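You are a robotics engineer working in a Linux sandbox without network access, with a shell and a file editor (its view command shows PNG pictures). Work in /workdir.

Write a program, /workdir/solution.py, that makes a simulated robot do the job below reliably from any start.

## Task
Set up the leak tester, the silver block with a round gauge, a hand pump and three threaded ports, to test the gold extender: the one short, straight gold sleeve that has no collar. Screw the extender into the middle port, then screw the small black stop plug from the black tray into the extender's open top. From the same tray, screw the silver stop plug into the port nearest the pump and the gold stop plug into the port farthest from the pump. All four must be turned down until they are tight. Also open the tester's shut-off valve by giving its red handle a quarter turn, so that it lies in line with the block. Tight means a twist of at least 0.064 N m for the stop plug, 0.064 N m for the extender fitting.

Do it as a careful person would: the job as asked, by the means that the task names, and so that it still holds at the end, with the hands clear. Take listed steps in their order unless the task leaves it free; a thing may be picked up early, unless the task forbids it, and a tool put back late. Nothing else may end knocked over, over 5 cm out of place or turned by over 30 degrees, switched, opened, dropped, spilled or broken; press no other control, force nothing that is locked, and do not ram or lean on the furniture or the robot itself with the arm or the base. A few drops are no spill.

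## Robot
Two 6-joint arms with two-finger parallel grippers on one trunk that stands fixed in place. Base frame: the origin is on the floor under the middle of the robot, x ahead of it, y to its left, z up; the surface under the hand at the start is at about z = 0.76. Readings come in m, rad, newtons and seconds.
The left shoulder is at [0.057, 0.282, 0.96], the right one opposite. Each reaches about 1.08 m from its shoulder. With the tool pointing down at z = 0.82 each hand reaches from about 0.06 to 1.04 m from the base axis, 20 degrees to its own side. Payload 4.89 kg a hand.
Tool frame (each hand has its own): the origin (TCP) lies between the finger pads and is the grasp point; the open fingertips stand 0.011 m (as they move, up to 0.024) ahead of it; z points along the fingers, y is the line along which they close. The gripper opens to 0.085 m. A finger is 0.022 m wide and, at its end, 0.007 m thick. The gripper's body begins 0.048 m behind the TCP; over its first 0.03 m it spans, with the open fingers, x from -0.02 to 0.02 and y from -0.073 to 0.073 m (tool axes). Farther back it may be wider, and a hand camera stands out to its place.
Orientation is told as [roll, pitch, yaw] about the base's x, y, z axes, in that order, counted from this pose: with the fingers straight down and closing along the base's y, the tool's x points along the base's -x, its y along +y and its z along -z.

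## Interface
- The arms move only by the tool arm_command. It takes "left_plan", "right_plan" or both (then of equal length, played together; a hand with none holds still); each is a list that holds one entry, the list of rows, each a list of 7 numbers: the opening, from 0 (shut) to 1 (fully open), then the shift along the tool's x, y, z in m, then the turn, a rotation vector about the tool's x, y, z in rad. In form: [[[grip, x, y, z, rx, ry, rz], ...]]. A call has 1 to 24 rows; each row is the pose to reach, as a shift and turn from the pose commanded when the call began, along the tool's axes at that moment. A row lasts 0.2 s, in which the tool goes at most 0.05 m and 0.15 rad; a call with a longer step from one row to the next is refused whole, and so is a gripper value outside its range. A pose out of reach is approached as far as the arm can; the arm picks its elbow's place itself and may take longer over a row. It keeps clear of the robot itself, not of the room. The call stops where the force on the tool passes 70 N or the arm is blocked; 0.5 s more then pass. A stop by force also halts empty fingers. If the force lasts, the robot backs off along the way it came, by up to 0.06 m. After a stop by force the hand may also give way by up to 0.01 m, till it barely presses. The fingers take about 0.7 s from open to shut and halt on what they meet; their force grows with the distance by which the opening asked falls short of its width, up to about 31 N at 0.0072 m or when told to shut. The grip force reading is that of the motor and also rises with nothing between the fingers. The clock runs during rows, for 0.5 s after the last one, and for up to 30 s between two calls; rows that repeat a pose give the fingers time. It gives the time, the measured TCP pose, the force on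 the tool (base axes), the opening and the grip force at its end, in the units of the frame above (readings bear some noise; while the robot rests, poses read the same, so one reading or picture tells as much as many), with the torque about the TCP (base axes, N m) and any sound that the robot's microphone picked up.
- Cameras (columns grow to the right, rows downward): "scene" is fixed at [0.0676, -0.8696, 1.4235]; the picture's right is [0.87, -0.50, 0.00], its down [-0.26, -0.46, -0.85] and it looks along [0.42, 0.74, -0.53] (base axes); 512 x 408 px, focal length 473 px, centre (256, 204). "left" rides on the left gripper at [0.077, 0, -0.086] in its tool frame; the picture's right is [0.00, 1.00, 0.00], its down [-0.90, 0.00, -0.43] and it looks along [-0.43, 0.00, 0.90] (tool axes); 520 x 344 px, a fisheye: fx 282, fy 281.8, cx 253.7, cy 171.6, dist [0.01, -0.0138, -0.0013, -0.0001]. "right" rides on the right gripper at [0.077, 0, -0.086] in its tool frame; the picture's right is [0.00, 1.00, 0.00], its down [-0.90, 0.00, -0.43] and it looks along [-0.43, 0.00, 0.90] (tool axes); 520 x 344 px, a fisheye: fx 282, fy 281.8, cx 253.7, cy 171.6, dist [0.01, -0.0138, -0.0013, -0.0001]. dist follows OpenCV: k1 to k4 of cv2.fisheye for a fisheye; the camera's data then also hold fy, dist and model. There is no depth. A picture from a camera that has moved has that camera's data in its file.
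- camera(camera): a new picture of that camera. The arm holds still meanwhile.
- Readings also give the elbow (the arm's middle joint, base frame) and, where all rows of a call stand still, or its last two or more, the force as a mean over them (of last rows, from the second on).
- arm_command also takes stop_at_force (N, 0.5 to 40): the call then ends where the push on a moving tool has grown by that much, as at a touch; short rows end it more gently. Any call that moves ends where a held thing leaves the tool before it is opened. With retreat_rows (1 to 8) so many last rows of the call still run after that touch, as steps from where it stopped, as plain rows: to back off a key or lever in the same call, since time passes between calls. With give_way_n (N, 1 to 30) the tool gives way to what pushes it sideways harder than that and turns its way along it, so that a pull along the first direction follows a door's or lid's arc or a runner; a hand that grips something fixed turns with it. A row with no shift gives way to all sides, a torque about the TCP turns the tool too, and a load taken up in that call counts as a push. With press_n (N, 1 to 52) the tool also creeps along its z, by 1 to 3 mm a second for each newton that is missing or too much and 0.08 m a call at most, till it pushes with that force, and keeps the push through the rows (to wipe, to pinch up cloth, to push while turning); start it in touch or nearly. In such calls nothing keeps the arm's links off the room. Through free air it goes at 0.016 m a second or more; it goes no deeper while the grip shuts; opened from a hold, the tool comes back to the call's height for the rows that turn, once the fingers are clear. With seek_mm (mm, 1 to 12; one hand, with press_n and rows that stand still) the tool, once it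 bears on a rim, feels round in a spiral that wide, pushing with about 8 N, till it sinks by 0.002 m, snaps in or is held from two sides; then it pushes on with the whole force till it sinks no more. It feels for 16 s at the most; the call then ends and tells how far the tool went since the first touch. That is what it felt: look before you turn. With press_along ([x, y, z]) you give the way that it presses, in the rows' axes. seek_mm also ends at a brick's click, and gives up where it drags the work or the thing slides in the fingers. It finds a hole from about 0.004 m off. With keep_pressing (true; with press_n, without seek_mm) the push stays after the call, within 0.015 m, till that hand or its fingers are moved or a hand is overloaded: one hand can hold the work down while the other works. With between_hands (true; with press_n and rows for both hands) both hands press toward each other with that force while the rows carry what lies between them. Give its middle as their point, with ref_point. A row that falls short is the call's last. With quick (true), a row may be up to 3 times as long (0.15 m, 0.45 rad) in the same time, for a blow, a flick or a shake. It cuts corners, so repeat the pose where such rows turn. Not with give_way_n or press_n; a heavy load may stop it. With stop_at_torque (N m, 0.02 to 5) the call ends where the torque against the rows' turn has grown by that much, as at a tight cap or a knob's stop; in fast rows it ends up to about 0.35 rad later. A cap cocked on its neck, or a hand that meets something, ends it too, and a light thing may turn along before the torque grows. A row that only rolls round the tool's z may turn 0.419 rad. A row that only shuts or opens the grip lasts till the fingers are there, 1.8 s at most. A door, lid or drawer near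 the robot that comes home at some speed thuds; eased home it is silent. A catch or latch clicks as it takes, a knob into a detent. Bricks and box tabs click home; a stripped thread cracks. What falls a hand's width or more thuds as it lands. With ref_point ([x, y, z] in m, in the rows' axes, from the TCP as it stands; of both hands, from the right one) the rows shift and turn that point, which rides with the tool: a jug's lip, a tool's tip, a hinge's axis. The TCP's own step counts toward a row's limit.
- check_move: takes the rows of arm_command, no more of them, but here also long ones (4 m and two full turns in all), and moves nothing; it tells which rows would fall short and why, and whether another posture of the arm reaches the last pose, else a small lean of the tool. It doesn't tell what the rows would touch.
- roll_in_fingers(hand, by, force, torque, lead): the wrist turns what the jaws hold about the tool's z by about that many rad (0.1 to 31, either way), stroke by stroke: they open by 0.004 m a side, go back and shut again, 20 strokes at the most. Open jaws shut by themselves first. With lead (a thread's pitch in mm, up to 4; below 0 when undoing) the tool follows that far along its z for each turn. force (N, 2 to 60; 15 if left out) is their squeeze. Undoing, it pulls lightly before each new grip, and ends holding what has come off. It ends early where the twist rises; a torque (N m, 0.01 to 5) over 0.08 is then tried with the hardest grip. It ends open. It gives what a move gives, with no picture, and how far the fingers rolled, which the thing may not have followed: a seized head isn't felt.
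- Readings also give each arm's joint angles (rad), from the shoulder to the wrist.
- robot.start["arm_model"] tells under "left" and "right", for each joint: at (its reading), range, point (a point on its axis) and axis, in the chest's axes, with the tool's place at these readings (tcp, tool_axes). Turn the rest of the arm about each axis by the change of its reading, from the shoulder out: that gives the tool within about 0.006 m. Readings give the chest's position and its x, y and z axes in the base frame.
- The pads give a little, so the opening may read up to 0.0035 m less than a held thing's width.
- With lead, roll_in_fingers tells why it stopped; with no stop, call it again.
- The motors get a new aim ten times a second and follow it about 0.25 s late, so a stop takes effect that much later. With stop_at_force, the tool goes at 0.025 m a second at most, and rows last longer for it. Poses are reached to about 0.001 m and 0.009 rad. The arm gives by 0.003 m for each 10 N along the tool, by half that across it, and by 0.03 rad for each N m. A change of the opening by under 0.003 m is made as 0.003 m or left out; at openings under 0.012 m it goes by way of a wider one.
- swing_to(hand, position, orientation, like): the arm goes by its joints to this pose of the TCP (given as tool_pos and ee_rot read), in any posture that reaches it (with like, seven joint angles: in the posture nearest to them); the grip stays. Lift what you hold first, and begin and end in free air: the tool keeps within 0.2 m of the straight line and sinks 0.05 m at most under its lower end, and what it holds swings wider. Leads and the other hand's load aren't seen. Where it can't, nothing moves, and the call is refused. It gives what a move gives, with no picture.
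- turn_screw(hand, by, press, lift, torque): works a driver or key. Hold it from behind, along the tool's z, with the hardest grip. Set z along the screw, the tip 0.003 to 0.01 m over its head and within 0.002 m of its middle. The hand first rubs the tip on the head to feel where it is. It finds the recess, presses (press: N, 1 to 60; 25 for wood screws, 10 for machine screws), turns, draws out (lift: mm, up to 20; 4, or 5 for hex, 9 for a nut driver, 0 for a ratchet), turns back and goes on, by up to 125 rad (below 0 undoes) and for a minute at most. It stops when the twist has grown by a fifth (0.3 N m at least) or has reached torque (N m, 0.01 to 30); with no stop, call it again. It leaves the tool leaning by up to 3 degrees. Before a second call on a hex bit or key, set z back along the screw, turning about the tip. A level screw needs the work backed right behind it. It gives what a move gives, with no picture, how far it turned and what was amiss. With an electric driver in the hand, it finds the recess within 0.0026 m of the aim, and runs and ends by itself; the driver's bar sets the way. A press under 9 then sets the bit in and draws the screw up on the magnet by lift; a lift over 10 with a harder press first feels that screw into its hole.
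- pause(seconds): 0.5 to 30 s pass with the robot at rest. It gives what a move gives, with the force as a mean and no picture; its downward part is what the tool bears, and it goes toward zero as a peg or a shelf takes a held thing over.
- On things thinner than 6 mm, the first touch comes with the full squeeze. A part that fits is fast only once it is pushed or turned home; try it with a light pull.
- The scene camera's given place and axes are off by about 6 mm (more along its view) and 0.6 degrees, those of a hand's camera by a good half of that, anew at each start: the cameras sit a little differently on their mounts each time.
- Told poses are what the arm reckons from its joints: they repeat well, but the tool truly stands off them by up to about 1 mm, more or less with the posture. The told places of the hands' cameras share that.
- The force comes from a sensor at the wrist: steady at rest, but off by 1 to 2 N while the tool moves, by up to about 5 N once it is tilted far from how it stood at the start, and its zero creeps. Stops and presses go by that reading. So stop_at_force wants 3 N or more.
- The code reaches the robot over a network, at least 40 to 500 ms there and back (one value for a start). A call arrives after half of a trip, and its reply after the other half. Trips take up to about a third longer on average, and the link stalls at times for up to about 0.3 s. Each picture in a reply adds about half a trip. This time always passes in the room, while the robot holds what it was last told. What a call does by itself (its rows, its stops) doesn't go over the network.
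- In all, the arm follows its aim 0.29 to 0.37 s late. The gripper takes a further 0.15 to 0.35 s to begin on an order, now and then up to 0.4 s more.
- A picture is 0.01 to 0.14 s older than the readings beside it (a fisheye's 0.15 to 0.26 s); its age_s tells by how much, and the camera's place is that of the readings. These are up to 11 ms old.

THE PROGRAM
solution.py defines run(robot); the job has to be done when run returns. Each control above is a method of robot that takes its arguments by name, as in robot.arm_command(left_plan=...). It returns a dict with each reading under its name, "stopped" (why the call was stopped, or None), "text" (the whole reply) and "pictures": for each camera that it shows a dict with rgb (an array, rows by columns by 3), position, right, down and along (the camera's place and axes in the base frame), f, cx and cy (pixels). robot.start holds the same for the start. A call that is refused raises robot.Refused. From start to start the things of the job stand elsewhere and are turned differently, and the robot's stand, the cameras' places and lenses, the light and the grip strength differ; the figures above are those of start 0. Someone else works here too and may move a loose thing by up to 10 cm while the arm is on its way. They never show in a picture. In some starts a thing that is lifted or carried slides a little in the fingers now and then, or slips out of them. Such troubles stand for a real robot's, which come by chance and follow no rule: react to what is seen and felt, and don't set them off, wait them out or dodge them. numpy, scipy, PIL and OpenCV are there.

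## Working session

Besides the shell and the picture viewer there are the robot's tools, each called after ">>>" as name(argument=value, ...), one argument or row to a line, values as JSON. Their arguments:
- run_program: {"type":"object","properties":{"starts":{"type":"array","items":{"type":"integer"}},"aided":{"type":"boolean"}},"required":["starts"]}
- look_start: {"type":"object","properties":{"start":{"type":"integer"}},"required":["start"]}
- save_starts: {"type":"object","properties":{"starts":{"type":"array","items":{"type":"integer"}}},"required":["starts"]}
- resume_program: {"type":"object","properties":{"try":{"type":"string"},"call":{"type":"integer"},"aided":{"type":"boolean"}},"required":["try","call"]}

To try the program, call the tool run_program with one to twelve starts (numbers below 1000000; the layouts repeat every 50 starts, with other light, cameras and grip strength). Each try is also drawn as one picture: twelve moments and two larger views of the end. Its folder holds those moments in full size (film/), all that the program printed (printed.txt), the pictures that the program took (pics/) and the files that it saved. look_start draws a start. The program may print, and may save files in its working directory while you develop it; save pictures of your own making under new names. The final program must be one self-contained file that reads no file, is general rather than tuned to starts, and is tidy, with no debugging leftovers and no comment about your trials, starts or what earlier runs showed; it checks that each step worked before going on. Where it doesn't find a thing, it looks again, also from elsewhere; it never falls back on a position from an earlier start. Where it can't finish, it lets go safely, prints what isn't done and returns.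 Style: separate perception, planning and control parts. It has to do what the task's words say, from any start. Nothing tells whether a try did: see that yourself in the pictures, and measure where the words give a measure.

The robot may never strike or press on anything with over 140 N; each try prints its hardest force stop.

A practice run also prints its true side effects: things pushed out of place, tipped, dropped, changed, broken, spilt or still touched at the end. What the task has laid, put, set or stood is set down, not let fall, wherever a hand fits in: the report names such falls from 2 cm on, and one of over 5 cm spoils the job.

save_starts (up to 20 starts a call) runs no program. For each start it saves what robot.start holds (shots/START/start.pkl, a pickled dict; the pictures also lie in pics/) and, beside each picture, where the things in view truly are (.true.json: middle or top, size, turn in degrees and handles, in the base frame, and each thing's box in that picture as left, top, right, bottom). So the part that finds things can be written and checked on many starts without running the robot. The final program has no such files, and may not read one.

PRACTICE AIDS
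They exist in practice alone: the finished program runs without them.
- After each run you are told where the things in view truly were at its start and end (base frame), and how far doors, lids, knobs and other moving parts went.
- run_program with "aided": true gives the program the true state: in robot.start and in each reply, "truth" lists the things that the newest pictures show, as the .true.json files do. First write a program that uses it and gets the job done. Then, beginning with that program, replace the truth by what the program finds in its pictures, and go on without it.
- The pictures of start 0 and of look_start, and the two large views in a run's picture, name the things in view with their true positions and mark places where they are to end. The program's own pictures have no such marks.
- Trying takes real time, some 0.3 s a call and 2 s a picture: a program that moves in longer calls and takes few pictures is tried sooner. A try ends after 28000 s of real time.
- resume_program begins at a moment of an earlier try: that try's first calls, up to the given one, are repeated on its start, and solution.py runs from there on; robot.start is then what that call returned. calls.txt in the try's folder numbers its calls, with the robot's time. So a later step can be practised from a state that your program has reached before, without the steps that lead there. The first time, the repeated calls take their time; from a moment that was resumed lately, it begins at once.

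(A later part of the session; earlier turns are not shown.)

```bash
cd /workdir && cat > tl.py <<'EOF'
import json,pickle,numpy as np
def truth(s):
    out={}
    for c in ['scene','right','left']:
        d=json.load(open(f'shots/{s}/pics/000_{c}.true.json'))
        for t in d['things']:
            out.setdefault(t['name'],[])
            if not any(u['centre']==t['centre'] for u in out[t['name']]): out[t['name']].append(t)
    return out
def start(s): return pickle.load(open(f'shots/{s}/start.pkl','rb'))
EOF
python3 -c "
from tl import *
d=json.load(open('shots/0/pics/000_scene.true.json')); print({k:v for k,v in d.items() if k!='things'})
names=set()
for s in range(40):
    t=truth(s); st=start(s); names|=set(t)
    g=lambda n,k='centre':t[n][0][k] if n in t else None
    print(s,g('second test port'),g('second test port','yaw'),'ext',g('extender fitting'),g('extender fitting','tilt'),g('extender fitting','size'),'valve',g('shut-off valve'),g('shut-off valve','now'),st['left_tool_pos'],st['right_tool_pos'],st['pictures']['scene']['position'],st['chest position'])
print(names)
"
```

```text
{'time_s': 0.0}
0 [0.545, 0.105, 0.796] -90.0 ext [0.52, -0.508, 0.77] 0 [0.017, 0.017, 0.02] valve [0.583, 0.185, 0.809] 90.0 [0.5997, 0.2727, 1.1419] [0.6332, -0.2203, 1.0784] [ 0.0676 -0.8696  1.4235] [-0.0, -0.0, 0.96]
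1 [0.545, 0.155, 0.796] -90.0 ext [0.523, -0.272, 0.77] 0 [0.017, 0.017, 0.02] valve [0.583, 0.235, 0.809] 90.0 [0.5112, 0.3298, 1.1583] [0.5389, -0.1542, 1.0647] [0.8802 0.0619 1.6415] [-0.0, 0.0, 0.96]
2 [0.495, 0.155, 0.796] -90.0 ext [0.516, -0.246, 0.77] 0 [0.017, 0.017, 0.02] valve [0.533, 0.235, 0.809] 90.0 [0.6186, 0.505, 1.0686] [0.5392, -0.1514, 1.1044] [ 0.9441 -0.171   1.6126] [-0.0, 0.0002, 0.9601]
3 [0.495, 0.155, 0.796] -90.0 ext [0.477, -0.27, 0.77] 0 [0.017, 0.017, 0.02] valve [0.533, 0.235, 0.809] 90.0 [0.6067, 0.4895, 1.0963] [0.4713, -0.0562, 1.1517] [ 0.2609 -0.7009  1.4253] [-0.0001, -0.0001, 0.96]
4 [0.545, 0.205, 0.796] -90.0 ext [0.517, -0.12, 0.77] 0 [0.017, 0.017, 0.02] valve [0.583, 0.285, 0.809] 90.0 [0.4796, 0.38, 1.1677] [0.4742, -0.0144, 1.1063] [0.934  0.5258 1.3772] [0.0001, 0.0, 0.9601]
5 [0.545, 0.105, 0.796] -90.0 ext [0.509, -0.532, 0.77] 0 [0.017, 0.017, 0.02] valve [0.583, 0.185, 0.809] 90.0 [0.586, 0.294, 1.1014] [0.5326, -0.1748, 1.0804] [ 1.031  -0.7098  1.2628] [0.0, -0.0, 0.9601]
6 [0.545, 0.205, 0.796] -90.0 ext [0.5, -0.085, 0.77] 0 [0.017, 0.017, 0.02] valve [0.583, 0.285, 0.809] 90.0 [0.5267, 0.4598, 1.1143] [0.6071, -0.1182, 1.0756] [0.2669 0.8943 1.3671] [-0.0001, -0.0001, 0.96]
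7 [0.495, 0.205, 0.796] -90.0 ext [0.483, -0.275, 0.77] 0 [0.017, 0.017, 0.02] valve [0.533, 0.285, 0.809] 90.0 [0.5616, 0.4312, 1.0653] [0.4743, -0.0066, 1.1259] [0.6794 0.4863 1.6737] [-0.0001, 0.0, 0.9601]
8 [0.495, 0.155, 0.796] -90.0 ext [0.453, -0.142, 0.77] 0 [0.017, 0.017, 0.02] valve [0.533, 0.235, 0.809] 90.0 [0.5542, 0.3291, 1.1554] [0.4721, -0.0462, 1.1443] [-0.1023  0.665   1.3899] [0.0002, -0.0002, 0.9601]
9 [0.795, 0.155, 0.796] -90.0 ext [0.807, -0.307, 0.77] 0 [0.017, 0.017, 0.02] valve [0.833, 0.235, 0.809] 90.0 [0.5525, 0.3199, 1.121] [0.603, -0.2036, 1.1279] [ 1.2216 -0.252   1.543 ] [0.0001, -0.0003, 0.9604]
10 [0.495, 0.105, 0.796] -90.0 ext [0.458, -0.266, 0.77] 0 [0.017, 0.017, 0.02] valve [0.533, 0.185, 0.809] 90.0 [0.6399, 0.3434, 1.111] [0.6248, -0.196, 1.0915] [ 0.971  -0.2522  1.5462] [-0.0001, 0.0, 0.96]
11 [0.545, 0.205, 0.796] -90.0 ext [0.508, -0.256, 0.77] 0 [0.017, 0.017, 0.02] valve [0.583, 0.285, 0.809] 90.0 [0.595, 0.3859, 1.0902] [0.4723, -0.0419, 1.1686] [0.8552 0.2017 1.6676] [0.0003, -0.0001, 0.9601]
12 [0.495, 0.105, 0.796] -90.0 ext [0.464, -0.301, 0.77] 0 [0.017, 0.017, 0.02] valve [0.533, 0.185, 0.809] 90.0 [0.6392, 0.3734, 1.0619] [0.5653, -0.2041, 1.0851] [0.8874 0.3507 1.6224] [0.0, -0.0, 0.96]
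13 [0.495, 0.105, 0.796] -90.0 ext [0.481, -0.262, 0.77] 0 [0.017, 0.017, 0.02] valve [0.533, 0.185, 0.809] 90.0 [0.5422, 0.3049, 1.1465] [0.5385, -0.156, 1.1226] [ 0.9584 -0.1123  1.5137] [-0.0001, 0.0, 0.9601]
14 [0.545, 0.205, 0.796] -90.0 ext [0.554, -0.255, 0.77] 0 [0.017, 0.017, 0.02] valve [0.583, 0.285, 0.809] 90.0 [0.551, 0.5142, 1.1301] [0.6007, -0.0864, 1.061] [0.9204 0.5351 1.5896] [0.0001, 0.0, 0.96]
15 [0.495, 0.155, 0.796] -90.0 ext [0.665, -0.101, 0.77] 0 [0.017, 0.017, 0.02] valve [0.533, 0.235, 0.809] 90.0 [0.4972, 0.4384, 1.1466] [0.5412, -0.1454, 1.1596] [0.9614 0.5013 1.5332] [-0.0002, 0.0, 0.9602]
16 [0.495, 0.105, 0.796] -90.0 ext [0.452, -0.144, 0.77] 0 [0.017, 0.017, 0.02] valve [0.533, 0.185, 0.809] 90.0 [0.5153, 0.3757, 1.0944] [0.603, -0.2114, 1.0767] [ 0.8859 -0.0361  1.6171] [-0.0002, -0.0, 0.96]
17 [0.495, 0.155, 0.796] -90.0 ext [0.455, -0.239, 0.77] 0 [0.017, 0.017, 0.02] valve [0.533, 0.235, 0.809] 90.0 [0.5422, 0.3222, 1.1036] [0.5522, -0.0924, 1.128] [ 0.973  -0.0311  1.4799] [0.0001, 0.0001, 0.9598]
18 [0.545, 0.105, 0.796] -90.0 ext [0.532, -0.277, 0.77] 0 [0.017, 0.017, 0.02] valve [0.583, 0.185, 0.809] 90.0 [0.546, 0.2689, 1.094] [0.5242, -0.1987, 1.0874] [0.9728 0.2178 1.4833] [-0.0001, 0.0001, 0.96]
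19 [0.495, 0.105, 0.796] -90.0 ext [0.456, -0.248, 0.77] 0 [0.017, 0.017, 0.02] valve [0.533, 0.185, 0.809] 90.0 [0.5118, 0.2291, 1.1644] [0.5217, -0.2034, 1.0664] [ 0.8125 -0.0806  1.6108] [-0.0, -0.0001, 0.96]
20 [0.745, 0.105, 0.796] -90.0 ext [0.733, -0.248, 0.77] 0 [0.017, 0.017, 0.02] valve [0.783, 0.185, 0.809] 90.0 [0.5479, 0.3044, 1.1122] [0.5321, -0.1754, 1.1022] [ 0.8004 -0.6593  1.3929] [-0.0001, -0.0, 0.9602]
21 [0.795, 0.155, 0.796] -90.0 ext [0.774, -0.277, 0.77] 0 [0.017, 0.017, 0.02] valve [0.833, 0.235, 0.809] 90.0 [0.5775, 0.4141, 1.12] [0.5461, -0.1271, 1.1303] [1.2073 0.3233 1.5688] [0.0, -0.0001, 0.9598]
22 [0.495, 0.205, 0.796] -90.0 ext [0.522, -0.199, 0.77] 0 [0.017, 0.017, 0.02] valve [0.533, 0.285, 0.809] 90.0 [0.595, 0.439, 1.1171] [0.4671, -0.0808, 1.1404] [0.9394 0.422  1.5416] [0.0001, -0.0, 0.9601]
23 [0.645, 0.205, 0.796] -90.0 ext [0.602, -0.402, 0.77] 0 [0.017, 0.017, 0.02] valve [0.683, 0.285, 0.809] 90.0 [0.4868, 0.2779, 1.1458] [0.5568, -0.0608, 1.0798] [1.0373 0.4435 1.4548] [-0.0, 0.0001, 0.9601]
24 [0.495, 0.205, 0.796] -90.0 ext [0.517, -0.253, 0.77] 0 [0.017, 0.017, 0.02] valve [0.533, 0.285, 0.809] 90.0 [0.51, 0.5106, 1.0741] [0.5538, -0.0835, 1.0906] [0.7324 0.6467 1.6175] [-0.0001, -0.0, 0.9599]
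25 [0.645, 0.305, 0.796] -90.0 ext [0.613, -0.352, 0.77] 0 [0.017, 0.017, 0.02] valve [0.683, 0.385, 0.809] 90.0 [0.4877, 0.3966, 1.1702] [0.5604, 0.0256, 1.0626] [ 0.1913 -0.7273  1.4435] [-0.0001, 0.0001, 0.9602]
26 [0.495, 0.105, 0.796] -90.0 ext [0.467, -0.185, 0.77] 0 [0.017, 0.017, 0.02] valve [0.533, 0.185, 0.809] 90.0 [0.6058, 0.3162, 1.1673] [0.5449, -0.1332, 1.0756] [0.3049 0.7598 1.4691] [-0.0001, -0.0001, 0.96]
27 [0.545, 0.155, 0.796] -90.0 ext [0.535, -0.16, 0.77] 0 [0.017, 0.017, 0.02] valve [0.583, 0.235, 0.809] 90.0 [0.5406, 0.3697, 1.1489] [0.585, -0.125, 1.0709] [ 0.8045 -0.1222  1.6346] [0.0001, -0.0001, 0.9599]
28 [0.495, 0.155, 0.796] -90.0 ext [0.455, -0.121, 0.77] 0 [0.017, 0.017, 0.02] valve [0.533, 0.235, 0.809] 90.0 [0.5908, 0.4553, 1.1162] [0.4689, -0.0749, 1.1432] [0.9426 0.6086 1.3853] [0.0001, -0.0001, 0.9601]
29 [0.495, 0.155, 0.796] -90.0 ext [0.665, -0.269, 0.77] 0 [0.017, 0.017, 0.02] valve [0.533, 0.235, 0.809] 90.0 [0.5851, 0.3455, 1.1551] [0.5466, -0.1241, 1.1226] [ 0.4238 -1.04    1.6467] [-0.0, 0.0, 0.9598]
30 [0.495, 0.155, 0.796] -90.0 ext [0.494, -0.256, 0.77] 0 [0.017, 0.017, 0.02] valve [0.533, 0.235, 0.809] 90.0 [0.4884, 0.3881, 1.122] [0.5521, -0.0992, 1.1092] [0.8699 0.4533 1.519 ] [0.0001, 0.0002, 0.96]
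31 [0.495, 0.105, 0.796] -90.0 ext [0.479, -0.226, 0.77] 0 [0.017, 0.017, 0.02] valve [0.533, 0.185, 0.809] 90.0 [0.5775, 0.382, 1.1653] [0.5404, -0.1464, 1.0742] [0.9292 0.5511 1.4136] [0.0001, -0.0002, 0.9601]
32 [0.695, 0.155, 0.796] -90.0 ext [0.692, -0.176, 0.77] 0 [0.017, 0.017, 0.02] valve [0.733, 0.235, 0.809] 90.0 [0.5005, 0.2525, 1.0763] [0.5401, -0.1495, 1.1311] [ 1.0141 -0.0663  1.5999] [-0.0001, -0.0001, 0.9599]
33 [0.495, 0.205, 0.796] -90.0 ext [0.498, -0.166, 0.77] 0 [0.017, 0.017, 0.02] valve [0.533, 0.285, 0.809] 90.0 [0.5283, 0.4405, 1.1674] [0.4713, -0.0527, 1.1438] [0.8925 0.5939 1.4238] [-0.0, 0.0001, 0.9601]
34 [0.545, 0.155, 0.796] -90.0 ext [0.523, -0.259, 0.77] 0 [0.017, 0.017, 0.02] valve [0.583, 0.235, 0.809] 90.0 [0.6218, 0.5056, 1.0856] [0.5368, -0.1621, 1.0784] [ 0.8878 -0.0491  1.717 ] [-0.0001, 0.0001, 0.9599]
35 [0.495, 0.155, 0.796] -90.0 ext [0.454, -0.383, 0.77] 0 [0.017, 0.017, 0.02] valve [0.533, 0.235, 0.809] 90.0 [0.5709, 0.4413, 1.0902] [0.5469, -0.1237, 1.1437] [-0.0399 -1.1777  1.274 ] [-0.0001, -0.0, 0.96]
36 [0.495, 0.105, 0.796] -90.0 ext [0.454, -0.193, 0.77] 0 [0.017, 0.017, 0.02] valve [0.533, 0.185, 0.809] 90.0 [0.5355, 0.3546, 1.0806] [0.5453, -0.1317, 1.1228] [0.9665 0.3397 1.3876] [0.0, -0.0, 0.9599]
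37 [0.495, 0.205, 0.796] -90.0 ext [0.479, -0.229, 0.77] 0 [0.017, 0.017, 0.02] valve [0.533, 0.285, 0.809] 90.0 [0.5201, 0.5399, 1.0975] [0.5542, -0.082, 1.0618] [ 0.9853 -0.2437  1.4571] [-0.0001, -0.0001, 0.9601]
38 [0.545, 0.105, 0.796] -90.0 ext [0.508, -0.214, 0.77] 0 [0.017, 0.017, 0.02] valve [0.583, 0.185, 0.809] 90.0 [0.4646, 0.3136, 1.1308] [0.5204, -0.2085, 1.1314] [0.966  0.1794 1.4991] [0.0001, -0.0001, 0.9599]
39 [0.495, 0.105, 0.796] -90.0 ext [0.468, -0.537, 0.77] 0 [0.017, 0.017, 0.02] valve [0.533, 0.185, 0.809] 90.0 [0.4929, 0.2674, 1.1218] [0.5305, -0.1808, 1.1153] [ 0.0913 -0.9862  1.283 ] [0.0001, -0.0002, 0.9599]
{'first test port', 'shut-off valve', 'vent button', 'flow wheel', 'second test port', 'fitting collar', 'plug tray', 'funnel', 'radiator fan', 'reservoir cap', 'cleaning cloth', 'poly bag', 'bottle cap', 'elbow fitting', 'compression elbow fitting', 'compression elbow fitting swivel', 'stop plug', 'extender fitting', 'third test port', 'fan switch', 'radiator', 'distilled water bottle', 'air pump plunger', 'elbow fitting swivel', 'coolant bottle'}
```

```bash
cd /workdir && python3 -c "
from PIL import Image
W=Image.new('RGB',(512*3,408*3))
for i in range(9):
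    W.paste(Image.open(f'shots/{i+1}/pics/000_scene.png'),(512*(i%3),408*(i//3)))
W.save('v/m.png')
"
```

```text
(no output)
```

View /workdir/v/m.png

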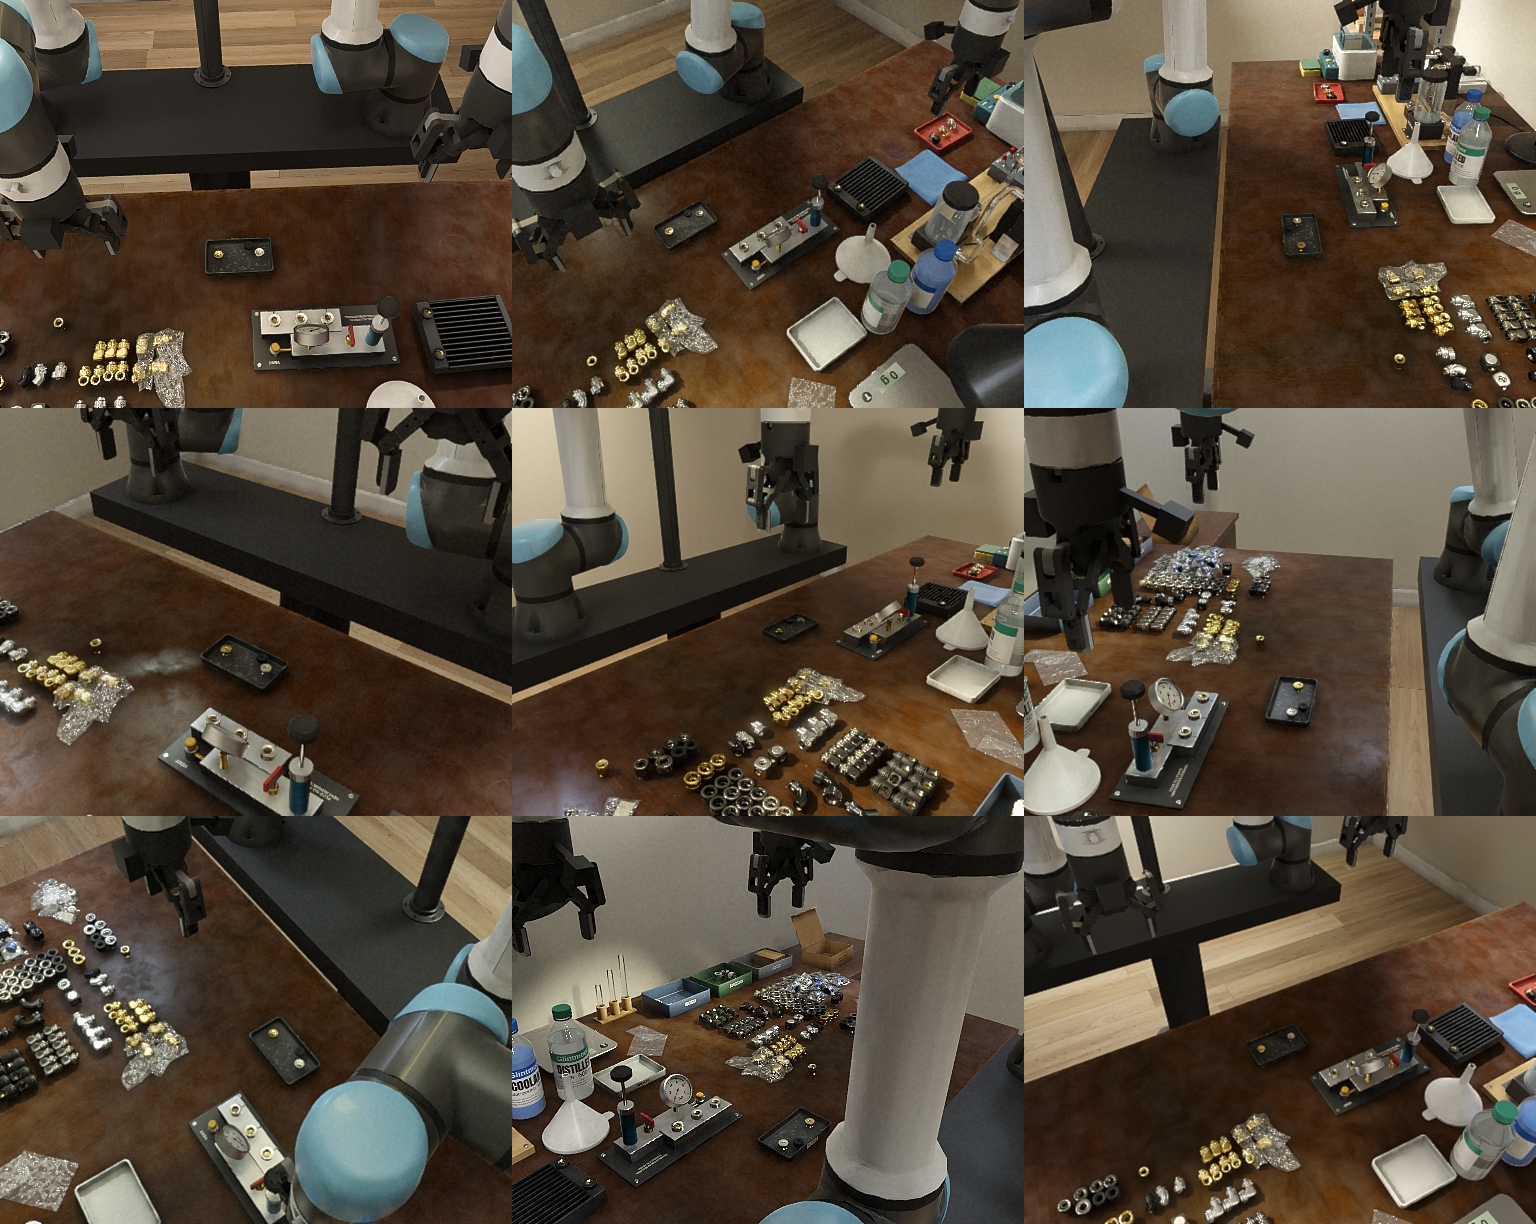

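```bash
cd /workdir && python3 -c "
from tl import *
for s in range(40):
    t=truth(s)
    p=np.array(t['second test port'][0]['centre'])
    r=lambda u:(np.array(u['centre'])-[p[0],p[1],0]).round(3).tolist()
    print(s,'ext',r(t['extender fitting'][0]),'tray',[(r(u),u['yaw']) for u in t.get('plug tray',[])],'plugs',[(r(u),u['tilt']) for u in t.get('stop plug',[])])
seen=set()
for s in range(40):
    t=truth(s)
    for n in t:
        if n not in seen:
            seen.add(n); print(s,t['second test port'][0]['centre'],t[n][0])
"
```

```text
0 ext [-0.025, -0.613, 0.77] tray [] plugs []
1 ext [-0.022, -0.427, 0.77] tray [] plugs []
2 ext [0.021, -0.401, 0.77] tray [] plugs []
3 ext [-0.018, -0.425, 0.77] tray [] plugs []
4 ext [-0.028, -0.325, 0.77] tray [([-0.145, -0.105, 0.767], -90.0)] plugs [([-0.148, -0.144, 0.769], 0)]
5 ext [-0.036, -0.637, 0.77] tray [] plugs []
6 ext [-0.045, -0.29, 0.77] tray [] plugs []
7 ext [-0.012, -0.48, 0.77] tray [] plugs []
8 ext [-0.042, -0.297, 0.77] tray [] plugs []
9 ext [0.012, -0.462, 0.77] tray [] plugs [([-0.148, -0.144, 0.769], 0), ([-0.15, -0.065, 0.769], 0)]
10 ext [-0.037, -0.371, 0.77] tray [] plugs []
11 ext [-0.037, -0.461, 0.77] tray [] plugs []
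12 ext [-0.031, -0.406, 0.77] tray [] plugs []
13 ext [-0.014, -0.367, 0.77] tray [] plugs []
14 ext [0.009, -0.46, 0.77] tray [] plugs []
15 ext [0.17, -0.256, 0.77] tray [] plugs []
16 ext [-0.043, -0.249, 0.77] tray [] plugs []
17 ext [-0.04, -0.394, 0.77] tray [] plugs []
18 ext [-0.013, -0.382, 0.77] tray [] plugs []
19 ext [-0.039, -0.353, 0.77] tray [] plugs []
20 ext [-0.012, -0.353, 0.77] tray [([-0.145, -0.105, 0.767], -90.0)] plugs [([-0.148, -0.144, 0.769], 0), ([-0.166, -0.085, 0.769], 0), ([-0.15, -0.065, 0.769], 0)]
21 ext [-0.021, -0.432, 0.77] tray [([-0.145, -0.105, 0.767], -90.0)] plugs [([-0.148, -0.144, 0.769], 0), ([-0.166, -0.085, 0.769], 0), ([-0.15, -0.065, 0.769], 0)]
22 ext [0.027, -0.404, 0.77] tray [] plugs []
23 ext [-0.043, -0.607, 0.77] tray [] plugs [([-0.148, -0.144, 0.769], 0)]
24 ext [0.022, -0.458, 0.77] tray [] plugs []
25 ext [-0.032, -0.657, 0.77] tray [] plugs [([-0.148, -0.144, 0.769], 0)]
26 ext [-0.028, -0.29, 0.77] tray [] plugs []
27 ext [-0.01, -0.315, 0.77] tray [] plugs []
28 ext [-0.04, -0.276, 0.77] tray [] plugs []
29 ext [0.17, -0.424, 0.77] tray [] plugs []
30 ext [-0.001, -0.411, 0.77] tray [] plugs []
31 ext [-0.016, -0.331, 0.77] tray [] plugs []
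32 ext [-0.003, -0.331, 0.77] tray [([-0.145, -0.105, 0.767], -90.0)] plugs [([-0.15, -0.065, 0.769], 0), ([-0.166, -0.085, 0.769], 0), ([-0.148, -0.144, 0.769], 0)]
33 ext [0.003, -0.371, 0.77] tray [] plugs []
34 ext [-0.022, -0.414, 0.77] tray [] plugs []
35 ext [-0.041, -0.538, 0.77] tray [] plugs []
36 ext [-0.041, -0.298, 0.77] tray [] plugs []
37 ext [-0.016, -0.434, 0.77] tray [] plugs []
38 ext [-0.037, -0.319, 0.77] tray [] plugs []
39 ext [-0.027, -0.642, 0.77] tray [] plugs []
0 [0.545, 0.105, 0.796] {'name': 'second test port', 'centre': [0.545, 0.105, 0.796], 'size': [0.021, 0.021, 0.009], 'yaw': -90.0, 'tilt': 0, 'foot_top_z': [0.792, 0.801], 'box': [223, 186, 231, 192]}
0 [0.545, 0.105, 0.796] {'name': 'extender fitting', 'centre': [0.52, -0.508, 0.77], 'size': [0.017, 0.017, 0.02], 'yaw': 77.0, 'tilt': 0, 'foot_top_z': [0.76, 0.78], 'box': [372, 353, 384, 367]}
0 [0.545, 0.105, 0.796] {'name': 'first test port', 'centre': [0.545, 0.151, 0.796], 'size': [0.021, 0.021, 0.009], 'yaw': -90.0, 'tilt': 0, 'foot_top_z': [0.792, 0.801], 'box': [215, 178, 223, 185]}
0 [0.545, 0.105, 0.796] {'name': 'third test port', 'centre': [0.545, 0.059, 0.796], 'size': [0.021, 0.021, 0.009], 'yaw': -90.0, 'tilt': 0, 'foot_top_z': [0.792, 0.801], 'box': [231, 193, 239, 200]}
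0 [0.545, 0.105, 0.796] {'name': 'shut-off valve', 'centre': [0.583, 0.185, 0.809], 'handles': [[0.583, 0.185, 0.81]], 'moves': 'turns', 'axis': [0.0, 0.0, -1.0], 'pivot': [0.583, 0.185, 0.796], 'now': 90.0, 'shut_open': [0.0, 90.0], 'box': [220, 165, 231, 174]}
0 [0.545, 0.105, 0.796] {'name': 'air pump plunger', 'centre': [0.583, 0.223, 0.92], 'handles': [[0.583, 0.223, 0.932]], 'moves': 'slides', 'axis': [0.0, 0.0, -1.0], 'now': -0.0, 'shut_open': [0.0, 0.05], 'box': [211, 122, 224, 147]}
0 [0.545, 0.105, 0.796] {'name': 'reservoir cap', 'centre': [0.78, 0.395, 0.946], 'size': [0.063, 0.063, 0.015], 'yaw': -90.0, 'tilt': 0, 'foot_top_z': [0.938, 0.953], 'box': [239, 84, 260, 95]}
0 [0.545, 0.105, 0.796] {'name': 'bottle cap', 'centre': [0.82, 0.185, 0.943], 'size': [0.034, 0.034, 0.016], 'yaw': -102.0, 'tilt': 0, 'foot_top_z': [0.935, 0.951], 'box': [292, 104, 304, 113]}
0 [0.545, 0.105, 0.796] {'name': 'elbow fitting', 'centre': [0.619, -0.221, 0.77], 'size': [0.02, 0.016, 0.017], 'yaw': -67.0, 'tilt': 94, 'foot_top_z': [0.758, 0.782], 'box': [319, 248, 328, 256]}
0 [0.545, 0.105, 0.796] {'name': 'elbow fitting swivel', 'centre': [0.604, -0.221, 0.769], 'moves': 'turns', 'axis': [1.0, -0.02, -0.08], 'pivot': [0.601, -0.221, 0.77], 'now': 0.0, 'shut_open': [0.0, 360.0], 'box': [313, 251, 322, 260]}
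1 [0.545, 0.155, 0.796] {'name': 'poly bag', 'centre': [0.569, -0.118, 0.77], 'size': [0.031, 0.053, 0.019], 'yaw': -90.0, 'tilt': 0, 'foot_top_z': [0.76, 0.779], 'box': [136, 333, 154, 362]}
2 [0.495, 0.155, 0.796] {'name': 'flow wheel', 'centre': [0.725, 0.545, 0.814], 'moves': 'turns', 'axis': [0.0, 0.0, 1.0], 'pivot': [0.725, 0.545, 0.806], 'now': 0.0, 'shut_open': [0.0, 360.0]}
2 [0.495, 0.155, 0.796] {'name': 'radiator fan', 'centre': [0.802, 0.6, 0.85], 'moves': 'turns', 'axis': [-1.0, 0.0, 0.0], 'pivot': [0.802, 0.6, 0.85], 'now': 0.0, 'shut_open': [0.0, 360.0]}
2 [0.495, 0.155, 0.796] {'name': 'radiator', 'centre': [0.525, 0.444, 0.778], 'size': [0.157, 0.12, 0.037], 'yaw': -87.0, 'tilt': 0, 'foot_top_z': [0.76, 0.797], 'box': [314, 155, 397, 224]}
2 [0.495, 0.155, 0.796] {'name': 'fan switch', 'centre': [0.684, 0.718, 0.834], 'handles': [[0.682, 0.718, 0.839]], 'moves': 'turns', 'axis': [0.0, 1.0, 0.0], 'pivot': [0.691, 0.718, 0.819], 'now': -24.0, 'shut_open': [-24.0, 24.0], 'box': [490, 154, 495, 165]}
2 [0.495, 0.155, 0.796] {'name': 'cleaning cloth', 'centre': [0.584, 0.603, 0.763], 'corners': [[0.649, 0.537, 0.762], [0.65, 0.667, 0.761], [0.518, 0.669, 0.761], [0.52, 0.539, 0.761]], 'top_z': 0.777, 'own_corners': [[0.518, 0.669, 0.761], [0.518, 0.663, 0.763], [0.522, 0.664, 0.764], [0.525, 0.667, 0.766]], 'lies_open': 0.26, 'box': [382, 150, 456, 206]}
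3 [0.495, 0.155, 0.796] {'name': 'coolant bottle', 'centre': [0.79, 0.33, 0.854], 'size': [0.07, 0.07, 0.188], 'yaw': -80.0, 'tilt': 0, 'foot_top_z': [0.76, 0.948], 'box': [420, 98, 459, 164]}
3 [0.495, 0.155, 0.796] {'name': 'funnel', 'centre': [0.655, 0.295, 0.822], 'size': [0.135, 0.115, 0.125], 'yaw': -90.0, 'tilt': 0, 'foot_top_z': [0.76, 0.885], 'box': [363, 122, 409, 184]}
4 [0.545, 0.205, 0.796] {'name': 'stop plug', 'centre': [0.397, 0.061, 0.769], 'size': [0.017, 0.017, 0.011], 'yaw': -37.0, 'tilt': 0, 'foot_top_z': [0.764, 0.775], 'box': [221, 237, 232, 248]}
4 [0.545, 0.205, 0.796] {'name': 'plug tray', 'centre': [0.4, 0.1, 0.767], 'size': [0.13, 0.075, 0.014], 'yaw': -90.0, 'tilt': 0, 'foot_top_z': [0.76, 0.774], 'box': [200, 226, 289, 285]}
7 [0.495, 0.205, 0.796] {'name': 'distilled water bottle', 'centre': [0.77, 0.285, 0.854], 'size': [0.07, 0.07, 0.188], 'yaw': -102.0, 'tilt': 0, 'foot_top_z': [0.76, 0.948]}
8 [0.495, 0.155, 0.796] {'name': 'vent button', 'centre': [0.54, 0.107, 0.792], 'handles': [[0.54, 0.107, 0.796]], 'moves': 'slides', 'axis': [0.0, 0.0, -1.0], 'now': -0.0, 'shut_open': [0.0, 0.003], 'box': [184, 276, 191, 284]}
9 [0.795, 0.155, 0.796] {'name': 'fitting collar', 'centre': [0.796, -0.364, 0.774], 'size': [0.022, 0.022, 0.013], 'yaw': 74.0, 'tilt': 0, 'foot_top_z': [0.768, 0.781], 'box': [80, 358, 95, 373]}
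10 [0.495, 0.105, 0.796] {'name': 'compression elbow fitting', 'centre': [0.628, -0.206, 0.769], 'size': [0.019, 0.017, 0.027], 'yaw': 179.0, 'tilt': 85, 'foot_top_z': [0.76, 0.779]}
10 [0.495, 0.105, 0.796] {'name': 'compression elbow fitting swivel', 'centre': [0.613, -0.201, 0.769], 'moves': 'turns', 'axis': [1.0, -0.02, 0.0], 'pivot': [0.609, -0.201, 0.769], 'now': 0.0, 'shut_open': [0.0, 360.0]}
```

```bash
cd /workdir && mkdir -p dev && cat > dev/base.py <<'EOF'
import numpy as np, cv2, pickle
from scipy.spatial.transform import Rotation as Rot
DOWN = np.diag([-1.0, 1.0, -1.0])
def ori(yaw=0.0, pitch=0.0, roll=0.0):
    return Rot.from_euler('xyz', [roll, pitch, yaw]).as_matrix() @ DOWN
class Arm:
    def __init__(s, robot, side):
        s.robot, s.side, s.r = robot, side, robot.start
        s.grip = min(1.0, s.r[side + '_width'] / 0.085)
        s.shots = []
    @property
    def pos(s): return np.array(s.r[s.side + '_tool_pos'])
    @property
    def R(s): return Rot.from_euler('xyz', s.r[s.side + '_ee_rot']).as_matrix() @ DOWN
    def send(s, rows, **kw):
        s.r = s.robot.arm_command(**{s.side + '_plan': [[[float(x) for x in r] for r in rows]]}, **kw)
        s.grip = rows[-1][0]
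        return s.r
    def show(s, tag=''):
        k = s.side
        print(tag, 't', s.r['time'], 'p', s.r[k+'_tool_pos'], 'r', s.r[k+'_ee_rot'], 'F', s.r[k+'_force'], 'T', s.r[k+'_wrist_torque'], 'w', s.r[k+'_width'], s.r[k+'_finger_force'], 'stop', s.r['stopped'],
              [l for l in s.r['text'].split('\n') if not l.startswith(('left_', 'right_', 'time', 'chest', 'truth'))])
    def move(s, pos, R=None, grip=None, step=0.04, turn=0.14, **kw):
        R = s.R if R is None else R
        g = s.grip if grip is None else grip
        while True:
            d = s.R.T @ (np.array(pos) - s.pos)
            w = Rot.from_matrix(s.R.T @ R).as_rotvec()
            n = int(max(1, np.ceil(np.linalg.norm(d) / step), np.ceil(np.linalg.norm(w) / turn)))
            rows = [[g, *(d * i / n), *(w * i / n)] for i in range(1, min(n, 24) + 1)]
            s.send(rows, **kw)
            if n <= 24 or s.r['stopped']: return s.r
    def setgrip(s, width):
        return s.send([[min(1, width / 0.085), 0, 0, 0, 0, 0, 0]])
    def shot(s, tag, cam=None):
        r = s.robot.camera(camera=cam or s.side)
        p = dict(r['pictures'][cam or s.side]); p['tag'] = tag
        p['tcp'] = s.pos; p['R'] = s.R; p['width'] = s.r[s.side + '_width']; p['truth'] = r.get('truth'); p['text'] = r['text']
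        s.shots.append(p)
        return p
    def save(s, name):
        pickle.dump(s.shots, open(name, 'wb'))
EOF
cat > dev/e1.py <<'EOF'
def run(robot):
    T = {t['name']: t for t in robot.start['truth']} if isinstance(robot.start['truth'], list) else robot.start['truth']
    print(type(robot.start['truth']))
    P = np.array(T['second test port']['centre']); P[2] = 0
    a = Arm(robot, 'left')
    r = a.move(P + [-0.05, 0, 1.05], ori()); print(r.keys(), r['text'], r['pictures'].keys()); a.show()
    p = a.shot('over'); print(p['text'])
    for name, off, yaw, pitch, g in [
        ('t1', [0, 0.03, 0.96], 0, 0, 1), ('t2', [0, 0.03, 0.96], 1.57, 0, 1), ('t3', [0, 0.03, 0.96], -1.57, 0, 1),
        ('t3b', [-0.03, 0.0, 0.96], 0, 0, 0.5),
        ('t4', [-0.03, 0.0, 0.88], 0, 0, 0.5), ('t5', [-0.04, 0.07, 0.86], 0, 0, 0.5),
        ('t6', [-0.08, 0.05, 0.86], 0, -0.5, 1), ('t7', [-0.08, 0.05, 0.84], 0, -0.9, 1),
        ('t7b', [-0.08, -0.1, 0.90], 0.8, -0.9, 1),
        ('t8', [0.02, -0.11, 0.85], 1.57, -0.9, 1),
        ('y0', [-0.145, -0.105, 0.92], 0, 0, 1),
        ('y1', [-0.145, -0.105, 0.84], 0, 0, 1), ('y2', [-0.145, -0.105, 0.84], 1.57, 0, 1), ('y3', [-0.145, -0.105, 0.84], -1.57, 0, 1),
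        ('y4', [-0.145, -0.105, 0.805], 0, 0, 1), ('y5', [-0.166, -0.085, 0.81], 0, 0, 0.3), ('y6', [-0.166, -0.085, 0.81], 0, 0, 0.0)]:
        a.move(P + off, ori(yaw, pitch), g); a.show(name); print('   err', (a.pos - P - off).round(4))
        a.shot(name)
    a.shot('sc', 'scene')
    a.move(a.pos + [0, 0, 0.2])
    a.save('shots.pkl')
EOF
cat dev/base.py dev/e1.py > solution.py
```

```text
(no output)
```

>>> run_program(
  starts=[1],
  aided=true,
)

```text
start 1: the program ran to its end; ended at 62 s after 38 calls; force stops 0; side effects: none; picture: runs/003_start1/film.png
truly, at the start (base frame, m): second test port middle [0.545, 0.155, 0.796], turned -90.0 degrees; extender fitting middle [0.523, -0.272, 0.77], turned 70.0 degrees; first test port middle [0.545, 0.201, 0.796], turned -90.0 degrees; third test port middle [0.545, 0.109, 0.796], turned -90.0 degrees; shut-off valve middle [0.583, 0.235, 0.809], turned to 90.0 degrees (shut 0.0, open 90.0); air pump plunger middle [0.583, 0.273, 0.92], slid to -0.0 (shut 0.0, open 0.05); elbow fitting swivel middle [0.566, -0.154, 0.769], turned to -0.0 degrees (shut 0.0, open 360.0); elbow fitting swivel middle [0.566, -0.174, 0.769], turned to -0.0 degrees (shut 0.0, open 360.0); elbow fitting middle [0.581, -0.156, 0.769], turned -90.0 degrees; elbow fitting middle [0.581, -0.175, 0.769], turned -90.0 degrees; elbow fitting swivel middle [0.568, -0.194, 0.769], turned to -0.0 degrees (shut 0.0, open 360.0); poly bag middle [0.569, -0.118, 0.77], turned -90.0 degrees; elbow fitting middle [0.583, -0.195, 0.769], turned -88.0 degrees; elbow fitting swivel middle [0.604, -0.152, 0.769], turned to -0.0 degrees (shut 0.0, open 360.0); elbow fitting swivel middle [0.604, -0.171, 0.769],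 turned to 0.0 degrees (shut 0.0, open 360.0); elbow fitting middle [0.619, -0.152, 0.77], turned -45.0 degrees
truly, at the end (base frame, m): second test port middle [0.545, 0.155, 0.796], turned -90.0 degrees; extender fitting middle [0.523, -0.272, 0.77], turned 70.0 degrees; first test port middle [0.545, 0.201, 0.796], turned -90.0 degrees; third test port middle [0.545, 0.109, 0.796], turned -90.0 degrees; shut-off valve middle [0.583, 0.235, 0.809], turned to 90.0 degrees (shut 0.0, open 90.0); stop plug middle [0.379, 0.07, 0.769], turned -72.0 degrees; stop plug middle [0.395, 0.09, 0.769], turned -9.0 degrees; stop plug middle [0.397, 0.011, 0.769], turned -37.0 degrees; plug tray middle [0.4, 0.05, 0.767], turned -90.0 degrees; elbow fitting swivel middle [0.566, -0.154, 0.769], turned to -0.0 degrees (shut 0.0, open 360.0); elbow fitting swivel middle [0.566, -0.174, 0.769], turned to -0.0 degrees (shut 0.0, open 360.0); elbow fitting middle [0.581, -0.156, 0.769], turned -90.0 degrees; elbow fitting middle [0.581, -0.175, 0.769], turned -90.0 degrees; elbow fitting swivel middle [0.568, -0.194, 0.769], turned to -0.0 degrees (shut 0.0, open 360.0); poly bag middle [0.569, -0.118, 0.77], turned -90.0 degrees; air pump plunger middle [0.583, 0.273, 0.92], slid to -0.0 (shut 0.0, open 0.05)
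truly, parts that move: shut-off valve turns from 0 (shut) to 90 (open) degrees: 90 at the start, 90 to 90 on the way, 90 at the end; air pump plunger slides from 0 (shut) to 50 (open) mm: -0 at the start, -0 to -0 on the way, -0 at the end; elbow fitting swivel turns from 0 (shut) to 360 (open) degrees: -0 at the start, -0 to -0 on the way, -0 at the end; elbow fitting swivel turns from 0 (shut) to 360 (open) degrees: -0 at the start, -0 to -0 on the way, -0 at the end; elbow fitting swivel turns from 0 (shut) to 360 (open) degrees: -0 at the start, -0 to -0 on the way, -0 at the end; elbow fitting swivel turns from 0 (shut) to 360 (open) degrees: -0 at the start, -0 to -0 on the way, -0 at the end; elbow fitting swivel turns from 0 (shut) to 360 (open) degrees: 0 at the start, 0 to 0 on the way, 0 at the end; vent button slides from 0 (shut) to 3 (open) mm: -0 at the start, -0 to -0 on the way, -0 at the end
848 0.0 stop None ["left joints allow a turn about the tool's z of: [3.142, -2.793]"]
   err [-0.      0.0007  0.0005]
t7 t 27.5 p [0.4655, 0.2047, 0.8393] r [0.0, -0.897, 0.002] F [0.6, 2.0, 0.6] T [-0.22, 0.09, -0.35] w 0.0848 0.1 stop None ["left joints allow a turn about the tool's z of: [3.142, -2.793]"]
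   err [ 0.0005 -0.0003 -0.0007]
t7b t 30.3 p [0.4642, 0.0553, 0.9004] r [0.003, -0.904, 0.794] F [1.5, 1.2, 0.4] T [-0.2, 0.18, -0.04] w 0.0848 0.0 stop None ["left joints allow a turn about the tool's z of: [4.712, -1.396]"]
   err [-0.0008  0.0003  0.0004]
t8 t 32.9 p [0.5457, 0.0465, 0.8596] r [-0.007, -0.901, 1.426] F [1.9, 0.3, 0.7] T [-0.16, 0.21, 0.2] w 0.0848 0.2 stop None ['left hand out of reach, approached as far as the arm can: row 5 (row 5: the arm would meet the other arm; short by 0.004 m and 0.017 rad)', "left joints allow a turn about the tool's z of: [5.411, -0.698]"]
   err [-0.0193  0.0015  0.0096]
y0 t 37.1 p [0.3997, 0.0505, 0.9207] r [-0.004, 0.002, 0.0] F [0.6, -0.1, -0.5] T [0.01, 0.07, 0.0] w 0.0848 0.0 stop None ["left joints allow a turn about the tool's z of: [3.491, -2.443]"]
   err [-0.0003  0.0005  0.0007]
y1 t 39.3 p [0.4001, 0.0502, 0.84] r [-0.002, 0.004, 0.002] F [0.5, 0.1, -0.2] T [-0.02, 0.07, -0.01] w 0.0848 0.0 stop None ["left joints allow a turn about the tool's z of: [3.491, -2.443]"]
   err [0.0001 0.0002 0.    ]
y2 t 43.3 p [0.4002, 0.0503, 0.84] r [0.0, -0.005, 1.569] F [0.4, 0.0, -0.3] T [0.03, 0.08, -0.01] w 0.0848 0.0 stop None ["left joints allow a turn about the tool's z of: [5.061, -0.873]"]
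   err [0.0002 0.0003 0.    ]
y3 t 49.6 p [0.3996, 0.0502, 0.8403] r [-0.002, -0.002, -1.573] F [0.5, 0.0, -0.6] T [0.0, 0.08, 0.0] w 0.0848 0.0 stop None ["left joints allow a turn about the tool's z of: [1.92, -4.014]"]
   err [-0.0004  0.0002  0.0003]
y4 t 53.6 p [0.4, 0.0496, 0.8041] r [0.005, -0.002, 0.002] F [0.2, 0.1, -0.5] T [-0.01, 0.03, -0.01] w 0.0848 0.1 stop None ["left joints allow a turn about the tool's z of: [3.491, -2.443]"]
   err [-0.     -0.0004 -0.0009]
y5 t 56.1 p [0.379, 0.07, 0.8102] r [-0.007, -0.005, 0.0] F [0.1, 0.2, -0.3] T [-0.03, 0.0, -0.02] w 0.026 0.0 stop None ["left joints allow a turn about the tool's z of: [3.491, -2.443]"]
   err [-0.      0.      0.0002]
y6 t 58.7 p [0.3791, 0.0699, 0.8102] r [0.002, 0.004, 0.0] F [0.2, -0.3, -0.9] T [0.05, 0.02, -0.01] w 0.0 28.5 stop None ["left joints allow a turn about the tool's z of: [3.491, -2.443]"]
   err [ 0.0001 -0.0001  0.0002]
```

```bash
cd /workdir && ls runs/003_start1 runs/003_start1/pics | head -70; head -60 runs/003_start1/printed.txt | cut -c1-260; head -5 runs/003_start1/calls.txt | cut -c1-300
cat > dev/mont.py <<'EOF'
import sys,pickle,numpy as np,cv2
def mont(imgs,out,cols=3,scale=1,labels=None):
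    ims=[]
    for i,im in enumerate(imgs):
        im=cv2.resize(np.ascontiguousarray(im),None,fx=scale,fy=scale,interpolation=cv2.INTER_CUBIC if scale>1 else cv2.INTER_AREA)
        if im.ndim==2: im=cv2.cvtColor(im,cv2.COLOR_GRAY2RGB)
        if labels: cv2.putText(im,str(labels[i]),(3,12),0,0.42,(0,255,0),1)
        ims.append(im)
    h=max(i.shape[0] for i in ims); w=max(i.shape[1] for i in ims)
    rows=-(-len(ims)//cols)
    W=np.zeros((rows*h,cols*w,3),np.uint8)
    for i,im in enumerate(ims): W[i//cols*h:i//cols*h+im.shape[0],i%cols*w:i%cols*w+im.shape[1]]=im
    cv2.imwrite(out,W[...,::-1])
if __name__=='__main__':
    S=pickle.load(open(sys.argv[1],'rb')); tags=sys.argv[2].split(',')
    sel=[p for p in S if p['tag'] in tags or tags==['all']]
    crop=eval(sys.argv[5]) if len(sys.argv)>5 else None
    mont([p['rgb'] if crop is None else p['rgb'][crop[1]:crop[3],crop[0]:crop[2]] for p in sel],'v/m.png',int(sys.argv[3]),float(sys.argv[4]),[p['tag'] for p in sel])
EOF
python3 dev/mont.py runs/003_start1/shots.pkl t1,t4,t5,t6,t7,t8 2 1.6
```

```text
runs/003_start1:
calls.txt
film
film.png
pics
printed.txt
shots.pkl
solution.py

runs/003_start1/pics:
000_left.json
000_left.png
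000_right.json
000_right.png
000_scene.json
000_scene.png
002_left.json
002_left.png
004_left.json
004_left.png
007_left.json
007_left.png
010_left.json
010_left.png
012_left.json
012_left.png
015_left.json
015_left.png
017_left.json
017_left.png
019_left.json
019_left.png
022_left.json
022_left.png
024_left.json
024_left.png
027_left.json
027_left.png
029_left.json
029_left.png
032_left.json
032_left.png
034_left.json
034_left.png
037_left.json
037_left.png
039_left.json
039_left.png
042_left.json
042_left.png
044_left.json
044_left.png
045_scene.json
045_scene.png
<class 'list'>
dict_keys(['stopped', 'text', 'time', 'left_tool_pos', 'left_ee_rot', 'left_force', 'left_wrist_torque', 'left_width', 'left_finger_force', 'left_joint angles', 'left_elbow', 'right_tool_pos', 'right_ee_rot', 'right_force', 'right_wrist_torque', 'right_width',
left_tool_pos: [0.4945, 0.1541, 1.0497]
left_ee_rot: [0.003, 0.002, 0.0]
left_force: [0.0, -0.2, -0.3]
left_wrist_torque: [0.02, 0.02, 0.0]
left_width: 0.0853
left_finger_force: 0.0
left_joint angles: [0.283, 0.026, 0.0, 1.784, 1.806, 1.573, 0.283]
left_elbow: [0.0689, 0.4101, 1.385]
right_tool_pos: [0.5389, -0.1542, 1.0647]
right_ee_rot: [0.0, 0.0, 0.0]
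right_force: [0.1, -0.2, 0.2]
right_wrist_torque: [0.03, 0.01, 0.0]
right_width: 0.0853
right_finger_force: 0.0
right_joint angles: [0.26, 0.11, 0.0, 1.656, 1.766, 1.571, 0.26]
right_elbow: [0.103, -0.401, 1.3819]
left joints allow a turn about the tool's z of: [3.316, -2.618]
chest position: [-0.0, -0.0001, 0.96]
chest axes: [[1.0, -0.0001, 0.0], [0.0001, 1.0, 0.0], [0.0, 0.0, 1.0]] dict_keys([])
 t 2.1 p [0.4945, 0.1541, 1.0497] r [0.003, 0.002, 0.0] F [0.0, -0.2, -0.3] T [0.02, 0.02, 0.0] w 0.0853 0.0 stop None ["left joints allow a turn about the tool's z of: [3.316, -2.618]"]
taken
t1 t 4.4 p [0.546, 0.1857, 0.9602] r [0.0, 0.001, 0.0] F [0.2, 0.5, -0.2] T [-0.07, 0.04, 0.02] w 0.0853 0.0 stop None ["left joints allow a turn about the tool's z of: [3.142, -2.793]"]
   err [0.001  0.0007 0.0002]
t2 t 8.5 p [0.5449, 0.1846, 0.9604] r [-0.003, 0.003, 1.569] F [0.7, 0.0, -0.4] T [0.01, 0.08, 0.0] w 0.0853 0.2 stop None ["left joints allow a turn about the tool's z of: [4.712, -1.222]"]
   err [-0.0001 -0.0004  0.0004]
t3 t 14.6 p [0.545, 0.1852, 0.9599] r [-0.004, -0.002, -1.571] F [0.6, 0.3, -0.2] T [-0.04, 0.08, -0.02] w 0.0853 0.1 stop None ["left joints allow a turn about the tool's z of: [1.571, -4.363]"]
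   err [ 0.      0.0002 -0.0001]
t3b t 18.7 p [0.5152, 0.155, 0.9597] r [0.005, -0.002, 0.005] F [0.3, 0.4, -0.7] T [-0.05, 0.08, 0.01] w 0.0432 0.0 stop None ["left joints allow a turn about the tool's z of: [3.316, -2.793]"]
   err [ 0.0002  0.     -0.0003]
t4 t 20.7 p [0.5147, 0.1549, 0.8804] r [-0.005, 0.0, -0.005] F [0.3, 0.5, 0.1] T [-0.07, 0.06, 0.0] w 0.0432 0.2 stop None ["left joints allow a turn about the tool's z of: [3.316, -2.793]"]
   err [-0.0003 -0.0001  0.0004]
t5 t 22.8 p [0.5048, 0.2244, 0.8597] r [0.002, -0.004, 0.003] F [0.0, 0.3, -0.7] T [0.0, 0.02, -0.02] w 0.0432 0.0 stop None ["left joints allow a turn about the tool's z of: [3.142, -2.793]"]
   err [-0.0002 -0.0006 -0.0003]
t6 t 25.2 p [0.465, 0.2057, 0.8605] r [-0.002, -0.499, -0.002] F [0.3, 1.2, 0.1] T [-0.15, 0.02, -0.16] w 0.0848 0.0 stop None ["left joints allow a turn about the tool's z of: [3.142, -2.793]"]
   err [-0.      0.0007  0.0005]
t7 t 27.5 p [0.4655, 0.2047, 0.8393] r [0.0, -0.897, 0.002] F [0.6, 2.0, 0.6] T [-0.22, 0.09, -0.35] w 0.0848 0.1 stop None ["left joints allow a turn about the tool's z of: [3.142, -2.793]"]
   err [ 0.0005 -0.0003 -0.0007]
t7b t 30.3 p [0.4642, 0.0553, 0.9004] r [0.003, -0.904, 0.794] F [1.5, 1.2, 0.4] T [-0.2, 0.18, -0.04] w 0.0848 0.0 stop None ["left joints allow a turn about the tool's z of: [4.712, -1.396]"]
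   err [-0.0008  0.0003  0.0004]
t8 t 32.9 p [0.5457, 0.0465, 0.8596] r [-0.007, -0.901, 1.426] F [1.9, 0.3, 0.7] T [-0.16, 0.21, 0.2] w 0.0848 0.2 stop None ['left hand out of reach, approached as far as the arm can: row 5 (row 5: the arm would meet the other arm; short by 0.004 m and 0.017 
   err [-0.0193  0.0015  0.0096]
y0 t 37.1 p [0.3997, 0.0505, 0.9207] r [-0.004, 0.002, 0.0] F [0.6, -0.1, -0.5] T [0.01, 0.07, 0.0] w 0.0848 0.0 stop None ["left joints allow a turn about the tool's z of: [3.491, -2.443]"]
   err [-0.0003  0.0005  0.0007]
y1 t 39.3 p [0.4001, 0.0502, 0.84] r [-0.002, 0.004, 0.002] F [0.5, 0.1, -0.2] T [-0.02, 0.07, -0.01] w 0.0848 0.0 stop None ["left joints allow a turn about the tool's z of: [3.491, -2.443]"]
   err [0.0001 0.0002 0.    ]
y2 t 43.3 p [0.4002, 0.0503, 0.84] r [0.0, -0.005, 1.569] F [0.4, 0.0, -0.3] T [0.03, 0.08, -0.01] w 0.0848 0.0 stop None ["left joints allow a turn about the tool's z of: [5.061, -0.873]"]
   err [0.0002 0.0003 0.    ]
y3 t 49.6 p [0.3996, 0.0502, 0.8403] r [-0.002, -0.002, -1.573] F [0.5, 0.0, -0.6] T [0.0, 0.08, 0.0] w 0.0848 0.0 stop None ["left joints allow a turn about the tool's z of: [1.92, -4.014]"]
   err [-0.0004  0.0002  0.0003]
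y4 t 53.6 p [0.4, 0.0496, 0.8041] r [0.005, -0.002, 0.002] F [0.2, 0.1, -0.5] T [-0.01, 0.03, -0.01] w 0.0848 0.1 stop None ["left joints allow a turn about the tool's z of: [3.491, -2.443]"]
   err [-0.     -0.0004 -0.0009]
y5 t 56.1 p [0.379, 0.07, 0.8102] r [-0.007, -0.005, 0.0] F [0.1, 0.2, -0.3] T [-0.03, 0.0, -0.02] w 0.026 0.0 stop None ["left joints allow a turn about the tool's z of: [3.491, -2.443]"]
   err [-0.      0.      0.0002]
y6 t 58.7 p [0.3791, 0.0699, 0.8102] r [0.002, 0.004, 0.0] F [0.2, -0.3, -0.9] T [0.05, 0.02, -0.01] w 0.0 28.5 stop None ["left joints allow a turn about the tool's z of: [3.491, -2.443]"]
   err [ 0.0001 -0.0001  0.0002]
1 2.1 s arm_command
2 2.5 s camera
3 4.4 s arm_command
4 4.8 s camera
5 8.5 s arm_command
```

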